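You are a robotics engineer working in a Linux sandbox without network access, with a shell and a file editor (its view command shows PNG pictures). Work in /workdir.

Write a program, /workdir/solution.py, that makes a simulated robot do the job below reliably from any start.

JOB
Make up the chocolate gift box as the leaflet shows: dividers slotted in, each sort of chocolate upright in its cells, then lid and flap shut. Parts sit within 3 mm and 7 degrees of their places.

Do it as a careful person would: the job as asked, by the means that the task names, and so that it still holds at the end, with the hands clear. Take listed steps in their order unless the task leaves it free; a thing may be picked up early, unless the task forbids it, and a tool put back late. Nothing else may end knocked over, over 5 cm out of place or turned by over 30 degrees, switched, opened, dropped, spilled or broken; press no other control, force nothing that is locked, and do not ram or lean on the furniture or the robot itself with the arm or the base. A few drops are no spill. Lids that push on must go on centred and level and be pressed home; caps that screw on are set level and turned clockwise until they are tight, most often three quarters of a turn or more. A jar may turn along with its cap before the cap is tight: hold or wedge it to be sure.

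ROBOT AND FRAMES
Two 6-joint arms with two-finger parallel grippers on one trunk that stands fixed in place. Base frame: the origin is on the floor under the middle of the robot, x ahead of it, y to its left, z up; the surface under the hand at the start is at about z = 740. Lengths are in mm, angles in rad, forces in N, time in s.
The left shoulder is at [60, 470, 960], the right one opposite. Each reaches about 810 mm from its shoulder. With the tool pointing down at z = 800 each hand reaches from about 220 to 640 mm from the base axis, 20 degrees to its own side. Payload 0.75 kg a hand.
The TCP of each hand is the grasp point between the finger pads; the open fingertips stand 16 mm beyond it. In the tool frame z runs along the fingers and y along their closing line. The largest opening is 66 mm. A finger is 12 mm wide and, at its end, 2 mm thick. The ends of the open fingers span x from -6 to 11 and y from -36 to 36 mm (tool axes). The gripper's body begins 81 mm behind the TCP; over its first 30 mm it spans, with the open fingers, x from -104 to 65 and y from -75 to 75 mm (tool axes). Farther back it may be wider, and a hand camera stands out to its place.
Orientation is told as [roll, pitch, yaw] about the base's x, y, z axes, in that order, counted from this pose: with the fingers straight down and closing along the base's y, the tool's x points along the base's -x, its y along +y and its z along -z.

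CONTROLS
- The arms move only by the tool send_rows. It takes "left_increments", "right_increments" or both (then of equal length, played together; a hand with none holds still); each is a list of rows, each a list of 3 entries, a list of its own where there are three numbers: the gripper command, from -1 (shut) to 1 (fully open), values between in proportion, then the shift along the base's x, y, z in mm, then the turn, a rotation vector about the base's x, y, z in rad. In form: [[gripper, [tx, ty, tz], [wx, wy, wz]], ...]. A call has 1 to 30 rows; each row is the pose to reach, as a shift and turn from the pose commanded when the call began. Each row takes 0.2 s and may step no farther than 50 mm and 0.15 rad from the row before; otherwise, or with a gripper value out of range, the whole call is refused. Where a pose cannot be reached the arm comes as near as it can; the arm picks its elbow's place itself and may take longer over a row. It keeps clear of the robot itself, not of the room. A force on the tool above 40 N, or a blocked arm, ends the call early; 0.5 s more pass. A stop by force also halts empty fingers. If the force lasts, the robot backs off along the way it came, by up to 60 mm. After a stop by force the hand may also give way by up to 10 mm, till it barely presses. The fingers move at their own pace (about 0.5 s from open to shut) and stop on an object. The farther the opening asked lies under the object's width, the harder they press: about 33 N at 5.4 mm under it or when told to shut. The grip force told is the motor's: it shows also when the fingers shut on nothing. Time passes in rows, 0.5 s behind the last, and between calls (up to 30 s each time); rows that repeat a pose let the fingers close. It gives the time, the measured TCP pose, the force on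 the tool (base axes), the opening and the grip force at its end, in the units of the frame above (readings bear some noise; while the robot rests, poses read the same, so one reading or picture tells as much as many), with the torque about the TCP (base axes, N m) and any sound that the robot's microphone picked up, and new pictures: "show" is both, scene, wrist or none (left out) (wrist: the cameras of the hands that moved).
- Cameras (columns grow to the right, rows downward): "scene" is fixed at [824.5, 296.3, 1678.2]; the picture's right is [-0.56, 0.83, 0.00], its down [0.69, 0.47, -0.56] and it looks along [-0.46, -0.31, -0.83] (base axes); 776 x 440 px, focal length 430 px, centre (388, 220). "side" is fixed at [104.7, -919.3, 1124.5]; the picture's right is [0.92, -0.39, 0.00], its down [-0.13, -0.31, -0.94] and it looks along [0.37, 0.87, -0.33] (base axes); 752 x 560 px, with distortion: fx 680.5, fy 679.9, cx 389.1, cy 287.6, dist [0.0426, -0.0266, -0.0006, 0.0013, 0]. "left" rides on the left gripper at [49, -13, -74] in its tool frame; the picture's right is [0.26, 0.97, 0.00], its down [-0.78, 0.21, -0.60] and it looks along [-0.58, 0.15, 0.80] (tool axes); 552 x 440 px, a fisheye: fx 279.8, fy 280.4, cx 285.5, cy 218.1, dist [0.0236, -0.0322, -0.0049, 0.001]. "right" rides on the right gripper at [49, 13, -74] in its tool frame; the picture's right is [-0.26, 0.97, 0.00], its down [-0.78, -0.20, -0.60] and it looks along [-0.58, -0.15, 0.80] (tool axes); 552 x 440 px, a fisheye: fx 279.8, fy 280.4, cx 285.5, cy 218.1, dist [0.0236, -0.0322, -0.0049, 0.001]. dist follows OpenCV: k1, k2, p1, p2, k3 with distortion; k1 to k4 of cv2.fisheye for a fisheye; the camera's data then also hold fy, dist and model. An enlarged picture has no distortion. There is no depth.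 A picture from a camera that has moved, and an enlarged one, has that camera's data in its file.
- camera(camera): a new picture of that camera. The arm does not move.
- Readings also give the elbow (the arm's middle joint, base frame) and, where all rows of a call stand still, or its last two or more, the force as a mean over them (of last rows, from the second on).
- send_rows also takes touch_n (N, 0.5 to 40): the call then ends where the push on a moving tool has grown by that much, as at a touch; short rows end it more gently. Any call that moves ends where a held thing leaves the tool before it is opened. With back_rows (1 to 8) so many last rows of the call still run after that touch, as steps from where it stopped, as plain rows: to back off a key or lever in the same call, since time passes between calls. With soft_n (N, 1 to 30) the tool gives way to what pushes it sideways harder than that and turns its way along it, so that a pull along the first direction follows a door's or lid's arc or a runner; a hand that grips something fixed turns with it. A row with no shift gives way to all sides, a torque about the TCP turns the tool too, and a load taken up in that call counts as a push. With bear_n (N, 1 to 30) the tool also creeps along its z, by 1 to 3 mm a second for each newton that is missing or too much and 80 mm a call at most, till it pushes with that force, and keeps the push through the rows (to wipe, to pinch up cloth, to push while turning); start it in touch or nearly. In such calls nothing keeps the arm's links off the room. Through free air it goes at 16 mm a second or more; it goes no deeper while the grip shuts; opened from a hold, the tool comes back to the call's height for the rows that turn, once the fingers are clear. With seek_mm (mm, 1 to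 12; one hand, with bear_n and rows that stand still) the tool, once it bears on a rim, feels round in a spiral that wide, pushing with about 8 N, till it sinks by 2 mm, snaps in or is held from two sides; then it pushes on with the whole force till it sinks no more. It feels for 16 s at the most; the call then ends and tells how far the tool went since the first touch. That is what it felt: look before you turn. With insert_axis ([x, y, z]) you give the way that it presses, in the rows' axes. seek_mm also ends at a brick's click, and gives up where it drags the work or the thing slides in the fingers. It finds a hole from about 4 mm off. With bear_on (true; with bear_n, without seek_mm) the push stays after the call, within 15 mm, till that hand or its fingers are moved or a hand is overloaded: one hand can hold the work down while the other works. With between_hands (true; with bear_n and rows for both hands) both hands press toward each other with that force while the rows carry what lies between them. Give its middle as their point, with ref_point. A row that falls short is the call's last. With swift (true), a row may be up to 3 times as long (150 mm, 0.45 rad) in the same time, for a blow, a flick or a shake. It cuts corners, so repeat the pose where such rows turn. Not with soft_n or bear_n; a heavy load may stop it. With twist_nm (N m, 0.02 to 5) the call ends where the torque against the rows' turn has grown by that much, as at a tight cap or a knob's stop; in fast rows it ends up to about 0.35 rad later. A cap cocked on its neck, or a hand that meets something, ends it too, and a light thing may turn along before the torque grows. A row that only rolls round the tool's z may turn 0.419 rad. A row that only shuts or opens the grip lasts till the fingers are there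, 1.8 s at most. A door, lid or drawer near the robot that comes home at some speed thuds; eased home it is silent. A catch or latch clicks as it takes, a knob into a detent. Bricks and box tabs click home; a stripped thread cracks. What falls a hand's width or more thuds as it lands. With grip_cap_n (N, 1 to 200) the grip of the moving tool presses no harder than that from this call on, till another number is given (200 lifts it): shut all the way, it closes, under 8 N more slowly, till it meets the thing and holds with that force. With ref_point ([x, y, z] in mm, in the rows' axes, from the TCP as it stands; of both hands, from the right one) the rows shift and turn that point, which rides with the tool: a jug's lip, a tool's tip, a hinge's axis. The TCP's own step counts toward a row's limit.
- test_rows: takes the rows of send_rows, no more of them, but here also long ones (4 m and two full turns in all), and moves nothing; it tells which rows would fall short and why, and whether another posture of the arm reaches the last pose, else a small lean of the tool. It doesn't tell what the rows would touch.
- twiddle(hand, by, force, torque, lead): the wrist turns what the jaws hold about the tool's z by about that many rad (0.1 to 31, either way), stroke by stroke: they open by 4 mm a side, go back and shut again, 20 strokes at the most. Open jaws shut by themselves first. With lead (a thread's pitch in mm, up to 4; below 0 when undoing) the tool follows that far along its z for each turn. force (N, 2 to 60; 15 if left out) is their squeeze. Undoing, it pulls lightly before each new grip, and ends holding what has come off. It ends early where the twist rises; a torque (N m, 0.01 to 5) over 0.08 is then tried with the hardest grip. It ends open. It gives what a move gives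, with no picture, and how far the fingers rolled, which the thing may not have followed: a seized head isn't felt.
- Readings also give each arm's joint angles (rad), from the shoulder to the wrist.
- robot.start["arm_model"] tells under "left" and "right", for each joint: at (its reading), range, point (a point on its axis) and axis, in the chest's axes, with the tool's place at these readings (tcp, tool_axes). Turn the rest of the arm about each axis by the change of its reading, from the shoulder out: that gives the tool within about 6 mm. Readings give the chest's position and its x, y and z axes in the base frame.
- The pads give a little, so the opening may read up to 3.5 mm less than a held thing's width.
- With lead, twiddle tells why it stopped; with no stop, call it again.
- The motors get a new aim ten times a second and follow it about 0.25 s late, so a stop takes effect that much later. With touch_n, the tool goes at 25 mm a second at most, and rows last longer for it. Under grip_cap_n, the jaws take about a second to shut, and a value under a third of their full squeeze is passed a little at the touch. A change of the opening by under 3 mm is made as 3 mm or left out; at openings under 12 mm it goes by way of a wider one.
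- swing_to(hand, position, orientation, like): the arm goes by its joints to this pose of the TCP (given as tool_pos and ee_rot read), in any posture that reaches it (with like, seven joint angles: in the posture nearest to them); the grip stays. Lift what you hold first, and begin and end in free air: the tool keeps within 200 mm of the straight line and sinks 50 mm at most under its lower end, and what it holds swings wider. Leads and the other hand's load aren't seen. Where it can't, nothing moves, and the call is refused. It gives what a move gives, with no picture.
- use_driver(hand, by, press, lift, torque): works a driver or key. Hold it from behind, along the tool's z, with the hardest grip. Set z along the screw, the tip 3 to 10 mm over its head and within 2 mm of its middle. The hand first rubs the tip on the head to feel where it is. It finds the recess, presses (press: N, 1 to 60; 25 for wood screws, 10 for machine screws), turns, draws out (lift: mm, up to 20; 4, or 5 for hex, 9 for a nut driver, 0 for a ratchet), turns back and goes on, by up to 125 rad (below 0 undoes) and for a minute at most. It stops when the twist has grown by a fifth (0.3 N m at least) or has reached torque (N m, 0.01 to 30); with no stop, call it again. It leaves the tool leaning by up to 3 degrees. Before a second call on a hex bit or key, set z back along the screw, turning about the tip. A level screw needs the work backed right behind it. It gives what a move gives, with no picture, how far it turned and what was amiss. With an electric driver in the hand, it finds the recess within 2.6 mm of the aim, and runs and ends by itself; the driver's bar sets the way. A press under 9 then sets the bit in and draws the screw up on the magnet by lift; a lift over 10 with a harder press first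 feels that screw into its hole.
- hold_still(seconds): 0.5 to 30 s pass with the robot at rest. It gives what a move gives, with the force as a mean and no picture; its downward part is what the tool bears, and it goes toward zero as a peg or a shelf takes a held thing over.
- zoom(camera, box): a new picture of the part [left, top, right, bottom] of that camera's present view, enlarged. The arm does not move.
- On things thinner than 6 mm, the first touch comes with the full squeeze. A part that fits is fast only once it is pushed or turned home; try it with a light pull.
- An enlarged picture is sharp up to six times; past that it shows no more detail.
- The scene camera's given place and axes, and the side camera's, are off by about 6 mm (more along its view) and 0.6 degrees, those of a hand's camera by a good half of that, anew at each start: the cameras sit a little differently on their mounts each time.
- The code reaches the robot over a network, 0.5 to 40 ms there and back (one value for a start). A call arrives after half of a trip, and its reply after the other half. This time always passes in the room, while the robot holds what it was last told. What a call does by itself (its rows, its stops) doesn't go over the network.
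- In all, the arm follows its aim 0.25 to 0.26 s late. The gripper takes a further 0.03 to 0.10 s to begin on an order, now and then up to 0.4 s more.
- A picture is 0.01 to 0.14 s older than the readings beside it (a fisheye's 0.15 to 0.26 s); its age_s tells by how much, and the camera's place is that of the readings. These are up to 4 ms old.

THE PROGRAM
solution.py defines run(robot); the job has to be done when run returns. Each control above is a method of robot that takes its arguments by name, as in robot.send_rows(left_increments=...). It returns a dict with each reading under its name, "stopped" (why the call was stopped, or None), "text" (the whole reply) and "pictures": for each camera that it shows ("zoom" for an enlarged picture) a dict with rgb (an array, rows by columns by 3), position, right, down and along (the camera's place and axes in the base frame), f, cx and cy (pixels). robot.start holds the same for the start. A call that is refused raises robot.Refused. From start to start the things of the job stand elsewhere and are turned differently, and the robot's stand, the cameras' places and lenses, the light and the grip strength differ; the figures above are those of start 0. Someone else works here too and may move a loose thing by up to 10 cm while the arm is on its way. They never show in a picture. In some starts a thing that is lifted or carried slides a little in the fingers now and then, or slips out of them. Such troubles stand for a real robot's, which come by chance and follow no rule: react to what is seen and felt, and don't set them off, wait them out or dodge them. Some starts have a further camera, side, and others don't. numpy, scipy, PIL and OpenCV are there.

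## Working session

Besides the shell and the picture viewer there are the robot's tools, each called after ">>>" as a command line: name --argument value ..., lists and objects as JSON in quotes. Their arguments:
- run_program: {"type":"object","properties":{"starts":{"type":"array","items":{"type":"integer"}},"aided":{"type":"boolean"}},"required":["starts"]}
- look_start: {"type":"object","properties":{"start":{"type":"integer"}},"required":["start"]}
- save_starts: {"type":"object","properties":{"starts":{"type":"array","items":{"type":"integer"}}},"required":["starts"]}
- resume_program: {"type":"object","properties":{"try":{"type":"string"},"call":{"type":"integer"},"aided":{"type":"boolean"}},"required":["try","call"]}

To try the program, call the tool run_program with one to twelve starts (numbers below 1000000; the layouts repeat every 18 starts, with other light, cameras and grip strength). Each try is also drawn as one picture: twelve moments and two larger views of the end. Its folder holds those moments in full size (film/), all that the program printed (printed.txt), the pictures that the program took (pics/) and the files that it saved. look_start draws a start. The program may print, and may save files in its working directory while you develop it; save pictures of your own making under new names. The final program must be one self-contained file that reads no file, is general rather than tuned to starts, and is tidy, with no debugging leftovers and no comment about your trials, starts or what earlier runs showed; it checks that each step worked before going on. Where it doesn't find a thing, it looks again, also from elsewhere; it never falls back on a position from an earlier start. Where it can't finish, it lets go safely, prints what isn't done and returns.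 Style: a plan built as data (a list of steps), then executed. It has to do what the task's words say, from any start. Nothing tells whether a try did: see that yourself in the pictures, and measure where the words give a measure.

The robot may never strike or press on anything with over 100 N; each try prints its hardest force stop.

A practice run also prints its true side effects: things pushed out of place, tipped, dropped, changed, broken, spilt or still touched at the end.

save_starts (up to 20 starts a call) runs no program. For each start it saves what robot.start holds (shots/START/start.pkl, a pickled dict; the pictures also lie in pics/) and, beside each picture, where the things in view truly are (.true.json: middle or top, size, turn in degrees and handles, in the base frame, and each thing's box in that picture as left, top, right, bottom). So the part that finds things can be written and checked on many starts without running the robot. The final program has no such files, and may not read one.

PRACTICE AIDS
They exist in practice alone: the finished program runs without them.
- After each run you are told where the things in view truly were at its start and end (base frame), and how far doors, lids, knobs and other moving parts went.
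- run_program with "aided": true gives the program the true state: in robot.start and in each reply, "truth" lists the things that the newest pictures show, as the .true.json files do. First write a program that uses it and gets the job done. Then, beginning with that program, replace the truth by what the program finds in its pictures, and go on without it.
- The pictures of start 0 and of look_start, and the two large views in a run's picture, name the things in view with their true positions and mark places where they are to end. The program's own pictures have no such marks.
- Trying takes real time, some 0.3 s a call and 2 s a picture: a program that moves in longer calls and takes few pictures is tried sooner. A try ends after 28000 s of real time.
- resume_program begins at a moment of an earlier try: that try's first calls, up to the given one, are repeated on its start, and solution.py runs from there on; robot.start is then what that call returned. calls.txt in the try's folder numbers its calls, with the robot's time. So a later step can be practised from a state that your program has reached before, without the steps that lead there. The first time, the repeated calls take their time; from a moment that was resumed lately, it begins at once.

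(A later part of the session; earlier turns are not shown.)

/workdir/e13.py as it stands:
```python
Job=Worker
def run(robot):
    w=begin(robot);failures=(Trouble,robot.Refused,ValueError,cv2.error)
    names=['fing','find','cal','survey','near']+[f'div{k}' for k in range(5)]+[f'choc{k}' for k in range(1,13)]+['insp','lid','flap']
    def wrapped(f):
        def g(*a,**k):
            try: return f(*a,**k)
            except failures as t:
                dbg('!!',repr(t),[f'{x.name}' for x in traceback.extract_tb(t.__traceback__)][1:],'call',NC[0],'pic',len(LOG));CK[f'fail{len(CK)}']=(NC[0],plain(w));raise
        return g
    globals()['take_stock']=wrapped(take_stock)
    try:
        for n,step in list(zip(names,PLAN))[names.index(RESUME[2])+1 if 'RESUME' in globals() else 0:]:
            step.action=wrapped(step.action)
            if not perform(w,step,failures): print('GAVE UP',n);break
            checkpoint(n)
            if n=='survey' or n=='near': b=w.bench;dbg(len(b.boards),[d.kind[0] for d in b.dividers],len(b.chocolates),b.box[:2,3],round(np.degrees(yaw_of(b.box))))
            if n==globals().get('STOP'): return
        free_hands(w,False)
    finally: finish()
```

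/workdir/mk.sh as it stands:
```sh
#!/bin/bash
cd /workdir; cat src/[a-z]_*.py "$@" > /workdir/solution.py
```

>>> resume_program --try "027_start3" --call 253 --aided true

```text
start 3: the program ran to its end; ended at 1320 s after 400 calls; force stops 0; side effects: none; picture: runs/031_start3/film.png
truly, at the start (base frame, mm): chocolate gift box middle [481.0, 5.0, 757.0], turned 111.0 degrees; long divider middle [594.0, 266.0, 766.0], turned -92.0 degrees; long divider middle [552.0, 268.0, 766.0], turned -92.0 degrees; short divider middle [510.0, 269.0, 766.0], turned -92.0 degrees; short divider middle [468.0, 271.0, 766.0], turned -92.0 degrees; short divider middle [426.0, 272.0, 766.0], turned -92.0 degrees; foiled chocolate middle [397.0, -148.0, 768.0], turned -178.0 degrees; star chocolate middle [499.0, -271.0, 767.0], turned 63.0 degrees; nut chocolate middle [360.0, -411.0, 752.0], turned 116.0 degrees; star chocolate middle [446.0, -157.0, 767.0], turned -104.0 degrees; nut chocolate middle [440.0, -241.0, 767.0], turned -76.0 degrees; foiled chocolate middle [558.0, -252.0, 768.0], turned -48.0 degrees; foiled chocolate middle [367.0, -311.0, 753.0], turned 113.0 degrees; nut chocolate middle [479.0, -350.0, 767.0], turned 162.0 degrees; star chocolate middle [650.0, -240.0, 753.0], turned 105.0 degrees; nut chocolate middle [618.0, -432.0, 753.0], turned -163.0 degrees
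truly, at the end (base frame, mm): chocolate gift box middle [343.0, 36.0, 757.0], turned -27.0 degrees; long divider middle [333.0, 18.0, 755.0], turned -27.0 degrees; long divider middle [352.0, 54.0, 755.0], turned -27.0 degrees; short divider middle [307.0, 54.0, 755.0], turned -117.0 degrees; short divider middle [343.0, 36.0, 755.0], turned 63.0 degrees; short divider middle [379.0, 17.0, 755.0], turned 63.0 degrees; foiled chocolate middle [325.0, 46.0, 757.0], turned -179.0 degrees; star chocolate middle [416.0, 43.0, 756.0], turned 66.0 degrees; nut chocolate middle [397.0, 8.0, 756.0], turned 74.0 degrees; star chocolate middle [344.0, 83.0, 756.0], turned -12.0 degrees; nut chocolate middle [379.0, 62.0, 756.0], turned -164.0 degrees; foiled chocolate middle [379.0, -28.0, 757.0], turned 14.0 degrees; foiled chocolate middle [361.0, 26.0, 757.0], turned 131.0 degrees; nut chocolate middle [288.0, 64.0, 756.0], turned 165.0 degrees; star chocolate middle [343.0, -9.0, 756.0], turned 118.0 degrees; nut chocolate middle [305.0, 7.0, 756.0], turned -26.0 degrees
pack chocolate 1: the foil chocolate isn't where it was
pack chocolate 6: the star chocolate isn't where it was
pack chocolate 6: the star chocolate isn't where it was
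```

```bash
cd /workdir
grep -v "settle\|grip \|shares\|miss" runs/031_start3/dbg.txt | sed 's/np.float64//' | cut -c1-170
```

```text
!! Trouble("the foil chocolate isn't where it was") ['pack_chocolate', 'pick_chocolate', 'see_chocolate'] call 257 pic 1
   see star [ 453.  -155.8  767.6] [-0.  0.  1.] 2.0510180282285546 3.2 ('right', (-22.0), 44)
   hold [-0.3 -0.   0. ] [-22.5 -22.1] 1.0 1
   hold [ 0.2 -0.1 -0.1] [-22.1 -22.3] 0.88 1
   cell [ 0.2 -0.7  6.  -0.1 -0.1 -0.1] 24.6 yaw 135
   placed 1 star [-0.1  1.7] 0.88 0.68 [('star', [345.0, 85.0, 756.0], 0)]
== choc1 call 297 pic 14 t 568.7 real 88 cpu 11
   see foil [ 503.3 -133.2  768.7] [-0.  0.  1.] 0.646972348041686 3.1 ('right', (-22.0), 44)
   hold [-0.5  0.  -1.2] [-22.5 -22.3] 1.0 1
   hold [ 0.1 -0.1  0.2] [-22.3 -22.4] 0.98 1
   cell [-0.4  0.6  6.4  0.2 -0.  -0. ] 26.4 yaw 135
   placed 0 foil [-1.  -0.7] 0.92 1.18 []
== choc2 call 320 pic 18 t 606.5 real 121 cpu 12
   see foil [ 421.1 -199.6  768.6] [-0.  0.  1.] 0.4232209609281199 1.9 ('right', (-7.0), 44)
   hold [-1.2 -0.2 -1.2] [-7.5 -7.5] 1.0 1
   hold [ 0.3 -0.  -0.7] [-7.5 -7.2] 0.89 1
   cell [-0.  -0.1  6.5 -0.1 -0.  -0.1] 26.1 yaw 135
   placed 5 foil [0.3 0.9] 0.93 1.19 [('foil', [326.0, 48.0, 757.0], 0)]
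== choc3 call 342 pic 22 t 644.7 real 158 cpu 15
   see nut [ 443.2 -235.9  767.1] [-0. -0.  1.] 1.3244507554650227 3.2 ('right', (-22.0), 44)
   hold [-0.6  0.  -1. ] [-22.5 -21.9] 0.99 1
   hold [-0.1 -0.2  0.6] [-21.9 -22.1] 0.98 1
   cell [-0.3 -0.1  5.5  0.  -0.1  0.2] 26.1 yaw 45
   placed 2 nut [ 0.9 -0.9] 0.9 0.91 [('nut ', [380.0, 64.0, 756.0], 0)]
== choc4 call 366 pic 26 t 687.1 real 199 cpu 17
   see star [ 506.2 -268.7  767.5] [0. 0. 1.] 1.7921042418282696 3.0 ('right', (-22.0), 44)
   hold [-0.9 -0.1 -0.6] [-22.5 -22.6] 1.0 1
   hold [ 0.2 -0.2  0.1] [-22.6 -22.9] 0.94 1
   cell [-0.6  0.2  7.  -0.   0.4  0.1] 24.9 yaw 45
   placed 3 star [ 0.9 -0.9] 0.86 0.56 [('star', [416.0, 45.0, 756.0], 0)]
== choc5 call 382 pic 30 t 718.7 real 228 cpu 19
!! Trouble("the star chocolate isn't where it was") ['pack_chocolate', 'pick_chocolate', 'see_chocolate'] call 386 pic 31
!! Trouble("the star chocolate isn't where it was") ['pack_chocolate', 'pick_chocolate', 'see_chocolate'] call 408 pic 41
   see foil [ 374.9 -310.7  753.7] [0. 0. 1.] 0.314524381513138 1.8 ('right', (-7.0), 44)
   hold [-0.5 -0.1 -0.3] [-7.5 -7.2] 1.0 1
   hold [ 0.2 -0.3  0.3] [-7.2 -7.7] 0.91 1
   cell [-0.   0.1  4.2  0.1  0.1 -0.3] 26.4 yaw 45
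   placed 6 foil [ 0.7 -0.4] 0.98 1.12 [('foil', [361.0, 28.0, 757.0], 0)]
== choc6 call 446 pic 54 t 870.1 real 349 cpu 31
   see foil [ 565.9 -248.2  768.6] [0. 0. 1.] -0.16229222634706275 1.8 ('right', (0.0), 44)
   hold [-0.9 -0.1  0.3] [0.  0.1] 1.0 1
   hold [ 0.3  0.1 -0.3] [ 0.1 -0.1] 0.97 1
   cell [ 0.2 -0.4  5.2 -0.1 -0.2 -0.1] 26.1 yaw 135
   placed 11 foil [0.3 0.8] 0.98 1.13 [('foil', [378.0, -27.0, 757.0], 0)]
== choc7 call 465 pic 58 t 903.5 real 380 cpu 33
   see nut [ 482.9 -344.3  767.1] [-0. -0.  1.] 0.42551895177393817 2.1 ('right', (-7.0), 44)
   hold [-0.2 -0.1 -0.5] [-7.5 -7.6] 1.0 1
   hold [-0.2 -0.2  0.8] [-7.6 -7.5] 0.96 1
   cell [ 0.4 -0.4  5.9  0.  -0.1  0. ] 26.4 yaw 135
   placed 4 nut [ 0.5 -0. ] 0.95 1.13 [('nut ', [289.0, 67.0, 756.0], 0)]
== choc8 call 484 pic 62 t 939.3 real 415 cpu 35
   see nut [ 365.7 -406.1  752.1] [-0. -0.  1.] 0.10082692920389036 2.2 ('right', (-7.0), 44)
   hold [-0.7 -0.   0.6] [-7.5 -7.5] 1.0 1
   hold [-0.  -0.2  0.3] [-7.5 -7.7] 0.91 1
   cell [ 0.1 -0.1  4.3  0.  -0.1 -0. ] 26.1 yaw 45
   placed 7 nut [ 0.7 -0.2] 0.92 0.98 [('nut ', [398.0, 9.0, 756.0], 0)]
== choc9 call 505 pic 66 t 979.7 real 453 cpu 37
   see star [ 352.1 -193.4  754.7] [-1.  -0.  -0.1] 1.5141486701396616 9.9 ('right', (60.0), 44)
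   hold [ 0.  -0.   0.9] [60. 60.] 1.0 1
   see star [ 342.9 -184.6  752.7] [0. 0. 1.] 1.4040680038484652 1.9 ('right', (0.0), 44)
   hold [0.  0.  0.1] [0. 0.] 1.0 1
   hold [ 0.2 -0.  -0.3] [0.  0.2] 0.91 1
   cell [ 0.2  0.3  3.3  0.1  0.  -0.2] 24.6 yaw 45
   placed 8 star [0.6 0.4] 0.97 0.56 []
== choc10 call 538 pic 72 t 1046.5 real 513 cpu 41
   see star [ 658.2 -237.8  754.5] [ 1.   0.1 -0.1] 0.33203571630963324 15.2 ('right', (-120.0), 44)
   hold [ 0.3 -0.   0.5] [-120. -120.] 1.0 1
   see star [ 444.4 -338.9  770. ] [ 0.5  0.9 -0.1] -2.035322991207181 9.9 ('right', (-60.0), 44)
   hold [-0.6  0.1 -0.5] [-60.  -60.5] 1.0 1
   see star [ 440.6 -280.5  767.7] [0. 0. 1.] 0.39935016910669674 1.7 ('right', (0.0), 44)
   hold [ 0.1  0.  -0.5] [0.  0.4] 1.0 1
   hold [ 0.7  0.1 -1. ] [ 0.4 -0.1] 0.94 1
   cell [-0.  -0.5  4.9 -0.  -0.1  0. ] 24.9 yaw 135
   placed 10 star [0.2 0.9] 1.0 0.63 [('star', [342.0, -10.0, 756.0], 0)]
== choc11 call 582 pic 80 t 1140.6 real 603 cpu 46
   see nut [ 624.7 -424.2  753.6] [ 0.3 -1.  -0. ] 1.3027765614539248 13.1 ('right', (60.0), 44)
   see nut [ 622.4 -422.5  753.5] [-0.3  1.  -0. ] 1.0228199241163338 10.9 ('right', (60.0), 44)
   see nut [ 624.1 -432.1  753.6] [ 0.3 -1.   0. ] 1.9782405224244712 13.3 ('right', (-60.0), 44)
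   see nut [ 624.8 -430.3  753.9] [ 0.3 -1.   0. ] -2.2409041353057546 12.4 ('right', (-60.0), 44)
   hold [-0.2  0.   0.2] [-60.  -61.8] 0.98 1
   see nut [ 440.3 -280.4  767.2] [0. 0. 1.] 0.15481574017383082 1.7 ('right', (0.0), 44)
   hold [-0.9 -0.  -0.1] [0.  0.6] 1.0 1
   hold [ 0.  -0.1  0.3] [0.6 0.5] 0.82 1
   cell [ 0.1 -0.4  5.3 -0.2  0.  -0.1] 26.1 yaw 45
   placed 9 nut [ 0.6 -1.5] 0.93 0.92 [('nut ', [305.0, 6.0, 756.0], 0)]
== choc12 call 628 pic 89 t 1232.8 real 687 cpu 53
   placed 0 foil [-1.2  0. ] 0.95 1.16 []
   placed 1 star [0.3 1.8] 0.73 0.6 [('star', [344.0, 82.0, 756.0], 0)]
   placed 2 nut [ 0.6 -0.7] 0.82 1.04 [('nut ', [379.0, 61.0, 756.0], 0)]
   placed 3 star [ 0.8 -0.6] 0.73 0.52 [('star', [415.0, 43.0, 756.0], 0)]
   placed 4 nut [0.3 0.4] 0.97 1.12 [('nut ', [288.0, 63.0, 756.0], 0)]
   placed 5 foil [0.2 1.3] 0.99 1.03 [('foil', [325.0, 45.0, 757.0], 0)]
   placed 6 foil [-0.   0.4] 0.78 0.96 [('foil', [360.0, 25.0, 757.0], 0)]
   placed 7 nut [ 0.6 -0.1] 0.95 1.05 [('nut ', [397.0, 7.0, 756.0], 0)]
   placed 8 star [0.4 0.5] 0.97 0.54 []
   placed 9 nut [ 0.3 -1.3] 0.83 0.77 [('nut ', [305.0, 6.0, 756.0], 0)]
   placed 10 star [0.3 0.6] 0.99 0.37 [('star', [342.0, -10.0, 756.0], 0)]
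   placed 11 foil [0.1 0.4] 0.91 0.93 [('foil', [378.0, -29.0, 757.0], 0)]
== insp call 630 pic 90 t 1235.7 real 690 cpu 53
   stroke left 1.1 [-0.  -0.8 -0.6] [-0.  -0.6  0.8] [-68.  158.1 124.1]
    1270.3 heard: thud
   lid [0.85, 0.86, 0.45] [100.  76.  67.  27.  24.  24.   9.   8.  14.] 1.0 0.0 0.0 [345.   32.8]
== lid call 642 pic 92 t 1280.5 real 722 cpu 54
   stroke right 2.4 [-0.1  0.4 -0.9] [ 0.3 -0.9 -0.4] [  2.1 -89.3  67.6]
    1305.0 heard: click
   flap 2 True
   lid [0.81, 0.82, 0.54] [100.  36.  24.  15.   0.   5.   9.  12.  12.] 0.0 0.0 1.5707963267948966 [349.7  37.1]
== flap call 652 pic 94 t 1313.0 real 747 cpu 55
```

View /workdir/runs/031_start3/film.png

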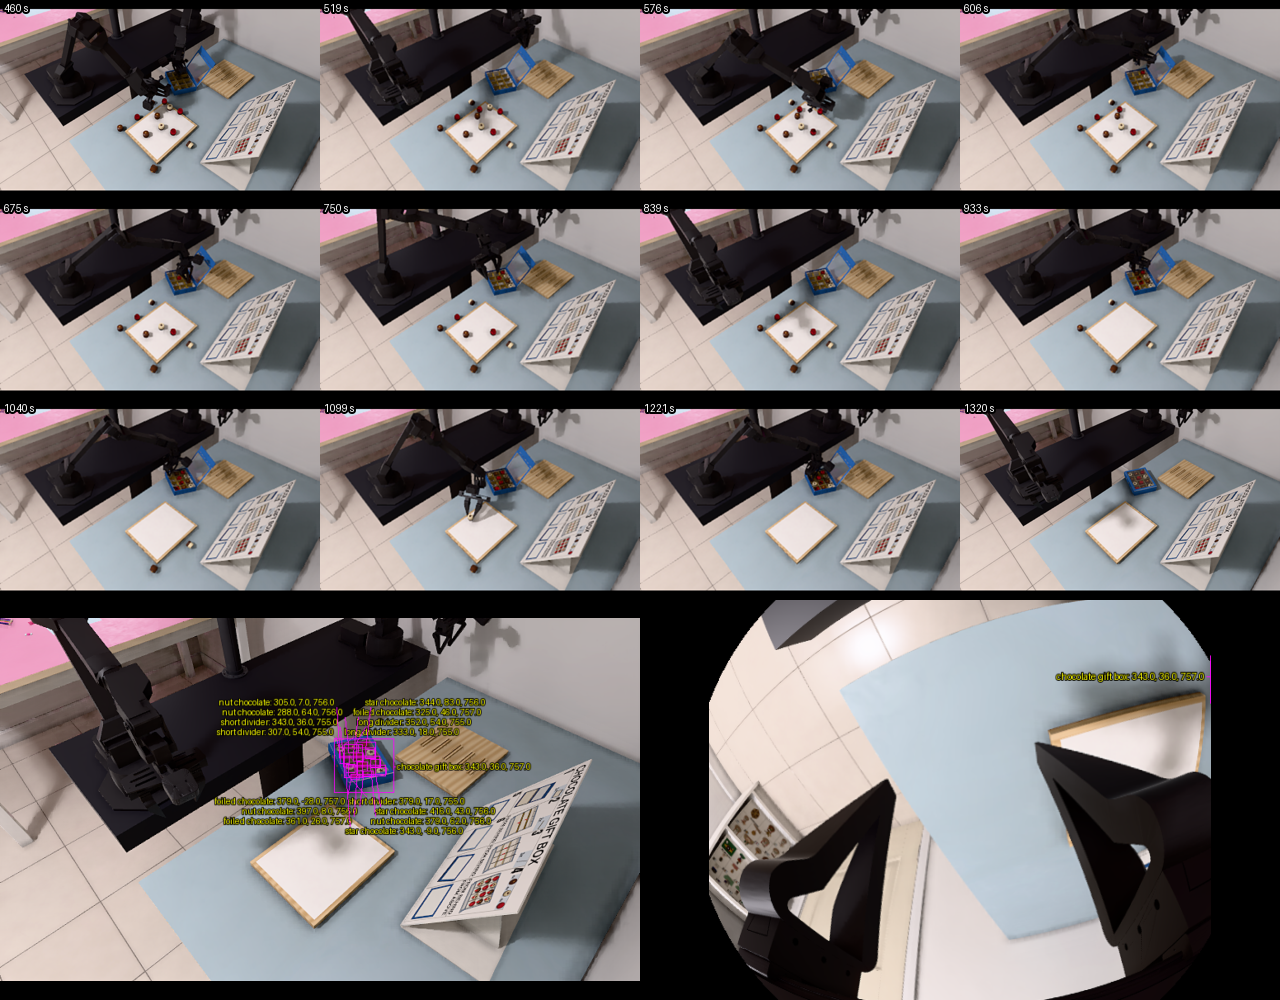

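```bash
cd /workdir && ls && wc -l src/*.py
```

```text
dev.py
e1.py
e10.py
e11.py
e12.py
e13.py
e14.py
e15.py
e2.py
e3.py
e4.py
e5.py
e6.py
e7.py
e8.py
e9.py
ed.py
kin0.pkl
lib0.py
m
mk.sh
mock.py
mont.py
off.py
pics
r.py
res.py
runs
sh.py
shots
solution.py
src
start0
t1.py
t10.py
t11.py
t12.py
t13.py
t14.py
t15.py
t16.py
t17.py
t18.py
t19.py
t2.py
t20.py
t21.py
t22.py
t23.py
t24.py
t25.py
t26.py
t27.py
t3.py
t4.py
t5.py
t6.py
t7.py
t8.py
t9.py
v
vis0.py
    96 src/a_base.py
   164 src/b_arm.py
   167 src/c_view.py
   157 src/d_solids.py
   186 src/e_choc.py
   115 src/f_hand.py
    95 src/g_bench.py
   231 src/h_worker.py
   111 src/i_survey.py
   107 src/j_box.py
   144 src/k_div.py
   316 src/l_pack.py
   117 src/m_lid.py
    89 src/n_stock.py
    48 src/z_run.py
  2143 total
```

```bash
cd /workdir && cat src/a_base.py src/b_arm.py
```

```text
"""Makes up the chocolate gift box: dividers, chocolates, lid and flap.

The arms are soft and their readings are some millimetres and degrees off, so every
fine move is steered by fitting models of the parts to the hand cameras' pictures.
Lengths are in mm, angles in rad, and poses are 4 x 4 matrices.
"""
from copy import copy
from dataclasses import dataclass, field
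from functools import cached_property, lru_cache
from itertools import product

import cv2
import numpy as np
from numpy.linalg import inv, norm
from scipy import ndimage
from scipy.optimize import least_squares
from scipy.spatial.transform import Rotation

TABLE = 740.0
UP = np.array([0.0, 0.0, 1.0])


class Trouble(Exception):
    """A step did not work out; the message says what was seen."""


# ------------------------------------------------------------------ geometry

def turn(vector):
    return cv2.Rodrigues(np.asarray(vector, float))[0]


def turn_of(matrix):
    return Rotation.from_matrix(matrix).as_rotvec()


def frame(rotation=np.eye(3), origin=(0, 0, 0)):
    pose = np.zeros(rotation.shape[:-2] + (4, 4))
    pose[..., :3, :3], pose[..., :3, 3], pose[..., 3, 3] = rotation, origin, 1
    return pose


def flat(x, y, z, yaw=0.0):
    return frame(turn([0, 0, yaw]), [x, y, z])


def nudge(six):
    return frame(turn(six[3:]), six[:3])


def six_of(pose):
    return np.r_[pose[:3, 3], turn_of(pose[:3, :3])]


def shifted(pose, shift):
    return frame(pose[..., :3, :3], pose[..., :3, 3] + shift)


def carry(pose, points):
    """Points moved by a pose, or by each of a stack of poses."""
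    origin = pose[:3, 3] if pose.ndim == 2 else pose[:, None, :3, 3]
    return np.asarray(points, float) @ pose[..., :3, :3].swapaxes(-1, -2) + origin


def unit(vector):
    vector = np.asarray(vector, float)
    return vector / np.maximum(norm(vector, axis=-1, keepdims=True), 1e-9)


def yaw_of(pose):
    return np.arctan2(pose[1, 0], pose[0, 0])


def levelled(pose, height=TABLE):
    return flat(pose[0, 3], pose[1, 3], height, yaw_of(pose))


def wrap(angle, period=2 * np.pi):
    return (angle + period / 2) % period - period / 2


def angle_between(a, b):
    return np.arccos(np.clip(unit(a) @ unit(b), -1, 1))


def turn_onto(a, b):
    """The shortest rotation that takes direction a to direction b."""
    axis = np.cross(a, b)
    if norm(axis) < 1e-9:
        axis = np.cross(a, [0.6, 0.8, 0.0])
    return turn(unit(axis) * angle_between(a, b))


def tool_turn(yaw, pitch=0.0):
    """Fingers down, looking along yaw; a positive pitch leans the wrist toward the camera's side."""
    return turn([0, 0, yaw]) @ turn([0, -pitch, 0]) @ np.diag([-1.0, 1.0, -1.0])


# ------------------------------------------------------------------ arms

UPPER_ARM, FOREARM, HAND, ELBOW_SET = 305.9, 299.6, 199.6, 0.1974
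FLANGE = np.array([[0.0, 0, 1], [0, 1, 0], [-1, 0, 0]])
JOINT_LOW = np.array([-1.9, -1.0, 0.62, -1.9, 0.25, -2.95])
JOINT_HIGH = np.array([1.9, 1.19, 2.75, 1.9, 2.12, 2.95])
OPEN = 66.0


def about(axis, angles):
    """Rotations about the x, y or z axis."""
    matrix = np.zeros(np.shape(angles) + (3, 3))
    a, b = (axis + 1) % 3, (axis + 2) % 3
    matrix[..., axis, axis] = 1
    matrix[..., a, a] = matrix[..., b, b] = np.cos(angles)
    matrix[..., b, a], matrix[..., a, b] = np.sin(angles), -np.sin(angles)
    return matrix


def forward(shoulder, joints):
    """The tool pose for six joint angles (or for a stack of them)."""
    q = np.moveaxis(joints, -1, 0)
    upper, fore = about(2, q[0]) @ about(1, q[1] + ELBOW_SET), about(2, q[0]) @ about(1, q[1] + q[2] - np.pi / 2)
    rotation = fore @ about(0, q[3]) @ about(1, q[4]) @ about(0, q[5]) @ FLANGE
    return frame(rotation, shoulder + UPPER_ARM * upper[..., 2] + FOREARM * fore[..., 0] + HAND * rotation[..., 2])


def inverse(shoulder, pose):
    """Joint angles for a tool pose (or a stack of poses), elbow up."""
    w = pose[..., :3, 3] - HAND * pose[..., :3, 2] - shoulder
    waist, level, far = np.arctan2(w[..., 1], w[..., 0]), norm(w[..., :2], axis=-1), norm(w, axis=-1)
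    upper = np.arctan2(level, w[..., 2]) - np.arccos(
        np.clip((UPPER_ARM ** 2 + far ** 2 - FOREARM ** 2) / (2 * UPPER_ARM * far), -1, 1))
    bend = np.arccos(np.clip((far ** 2 - UPPER_ARM ** 2 - FOREARM ** 2) / (2 * UPPER_ARM * FOREARM), -1, 1))
    fore = about(2, waist) @ about(1, upper + bend - np.pi / 2)
    m = fore.swapaxes(-1, -2) @ pose[..., :3, :3] @ FLANGE.T
    return np.stack([waist, upper - ELBOW_SET, bend + ELBOW_SET, np.arctan2(m[..., 1, 0], -m[..., 2, 0]),
                     np.arccos(np.clip(m[..., 0, 0], -1, 1)), np.arctan2(m[..., 0, 1], m[..., 0, 2])], -1)


def subdivide(start, goal, step=49.0, angle=0.148):
    """Poses along the straight way from start to goal, in steps that a row allows."""
    shift, swing = goal[:3, 3] - start[:3, 3], turn_of(goal[:3, :3] @ start[:3, :3].T)
    count = int(np.ceil(max(norm(shift) / step, norm(swing) / angle, 1e-3)))
    return [frame(turn(swing * k / count) @ start[:3, :3], start[:3, 3] + shift * k / count)
            for k in range(1, count + 1)]


class Arm:
    """One arm. Poses are best estimates of the true ones; joint friction is made up for."""

    def __init__(self, robot, name):
        self.robot, self.name = robot, name
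        self.side = 1 if name == "left" else -1
        self.shoulder = np.add(robot.start["arm_model"][name]["point"][1], robot.start["chest position"])
        self.bias = np.zeros(6)                                 # true joints less read joints
        self.sag = np.array([0, 18, 11, 0, 0, 0]) * 1e-3        # read less commanded, mid-friction
        self.band = np.array([5, 13, 6, 2, 2, 4]) * 1e-3        # half the friction band
        self.last_way = np.zeros(6)
        self.opening, self.cap, self.clicked = OPEN, 200, False
        self.note(robot.start)
        self.command, self.adrift = self.read, True             # adrift: the command is only guessed

    def note(self, reply):
        rotation = Rotation.from_euler("xyz", reply[self.name + "_ee_rot"]).as_matrix() @ tool_turn(0)
        self.read = frame(rotation, reply[self.name + "_tool_pos"])
        self.joints = inverse(self.shoulder, self.read)
        self.width = reply[self.name + "_width"]
        self.clicked |= "click" in reply.get("text", "")
        self.reply = reply

    @property
    def pose(self):
        return self.pose_at(self.joints)

    def pose_at(self, joints):
        return forward(self.shoulder, joints + self.bias)

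    def joints_for(self, pose):
        return inverse(self.shoulder, pose) - self.bias

    def slack(self, pose):
        """How far the joints stay from their limits; below zero the pose is out of reach."""
        q = self.joints_for(pose)
        return np.minimum(q - JOINT_LOW, JOINT_HIGH - q).min(-1)

    def play(self, commands, **options):
        """Sends commanded poses as rows."""
        grip = float(np.clip(2 * self.opening / OPEN - 1, -1, 1))
        while commands:
            rows = []
            for pose in commands[:30]:
                swing = turn_of(pose[:3, :3] @ self.command[:3, :3].T)
                if rows and (norm(swing) > 2.6 or norm(swing - rows[-1][2]) > 0.1495):
                    break
                rows.append([grip, (pose[:3, 3] - self.command[:3, 3]).tolist(), swing.tolist()])
            self.note(self.robot.send_rows(**{self.name + "_increments": rows}, **options))
            if self.reply["stopped"] or "out of reach" in self.reply["text"]:
                self.command, self.adrift = forward(self.shoulder, self.joints - self.sag), True
                self.last_way[:] = 0
                raise Trouble(f"the {self.name} arm stopped: {self.reply['stopped'] or 'out of reach'}")
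            self.command, commands = commands[len(rows) - 1], commands[len(rows):]

    def anchor(self):
        """In free air, sets the robot's own command to a known pose."""
        pose = forward(self.shoulder, self.joints - self.sag)
        angles = Rotation.from_matrix(pose[:3, :3] @ tool_turn(0)).as_euler("xyz")
        self.note(self.robot.swing_to(hand=self.name, position=pose[:3, 3].tolist(), orientation=angles.tolist(),
                                      like=list(self.reply[self.name + "_joint angles"])))
        self.command, self.adrift = pose, False

    def follow(self, path, learn=True, still=6e-4):
        """Runs through joint positions, each joint leading by its friction."""
        began, before = self.joints, self.joints
        commands = [self.command]
        way = np.zeros(6)
        for index, q in enumerate(path):
            way = np.where(abs(q - before) > still, np.sign(q - before), way)
            goals = [q - self.sag + way * self.band]
            if index == 0 and len(path) > 1:
                goals.insert(0, before - self.sag + 0.8 * way * self.band)
            for goal in goals:
                commands += subdivide(commands[-1], forward(self.shoulder, goal))
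            before = q
        self.play(commands[1:] + commands[-1:] * 3)         # rest, as pictures lag behind the readings
        if learn:
            missed = np.clip(self.joints - path[-1], -0.02, 0.02) * (way != 0)
            reversed_nearby = (way * self.last_way < 0) & (abs(path[-1] - began).max() < 0.1)
            wider = np.clip(self.band - 0.15 * missed * way * reversed_nearby, 0.001, 0.02) - self.band
            self.band += wider
            self.sag += np.where(abs(missed) > 0.008, 0.8, [0.6, 0.6, 0.5, 0.5, 0.25, 0.5]) * missed
        self.last_way = np.where(way != 0, way, self.last_way)

    def move(self, *goals, step=12.0, learn=True):
        """Goes along straight ways through the goals."""
        poses = [self.pose]
        for goal in goals:
            poses += subdivide(poses[-1], goal, step, step / 200)
        path = self.joints_for(np.array(poses[1:]))
        if (path < JOINT_LOW - 0.09).any() or (path > JOINT_HIGH + [0, 0.03, 0, 0, 0.07, 0.09]).any():
            raise Trouble(f"the {self.name} arm can't reach there")
        self.follow(path, learn)

    def error(self, goal):
        """How far the hand is from a pose: across the fingers, along them, and in angle."""
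        six = six_of(inv(goal) @ self.pose)
        return np.array([norm(six[:2] + 20 * six[4:2:-1] * [1, -1]), abs(six[2]), norm(six[3:])])

    def settle(self, goal, across=1.0, along=1.5, angle=0.03, tries=4):
        """Moves, then corrects until the readings agree with the goal."""
        for _ in range(tries):
            if (self.error(goal) < [across, along, angle]).all():
                break
            self.move(goal)

    def grip(self, opening, cap=None, rows=3):
        self.opening = opening
        options = {}
        if cap is not None and cap != self.cap:
            self.cap, options = cap, {"grip_cap_n": cap}
        rest = forward(self.shoulder, self.joints - self.sag)
        self.play(subdivide(self.command, rest) + [rest] * (rows - 1), **options)
```

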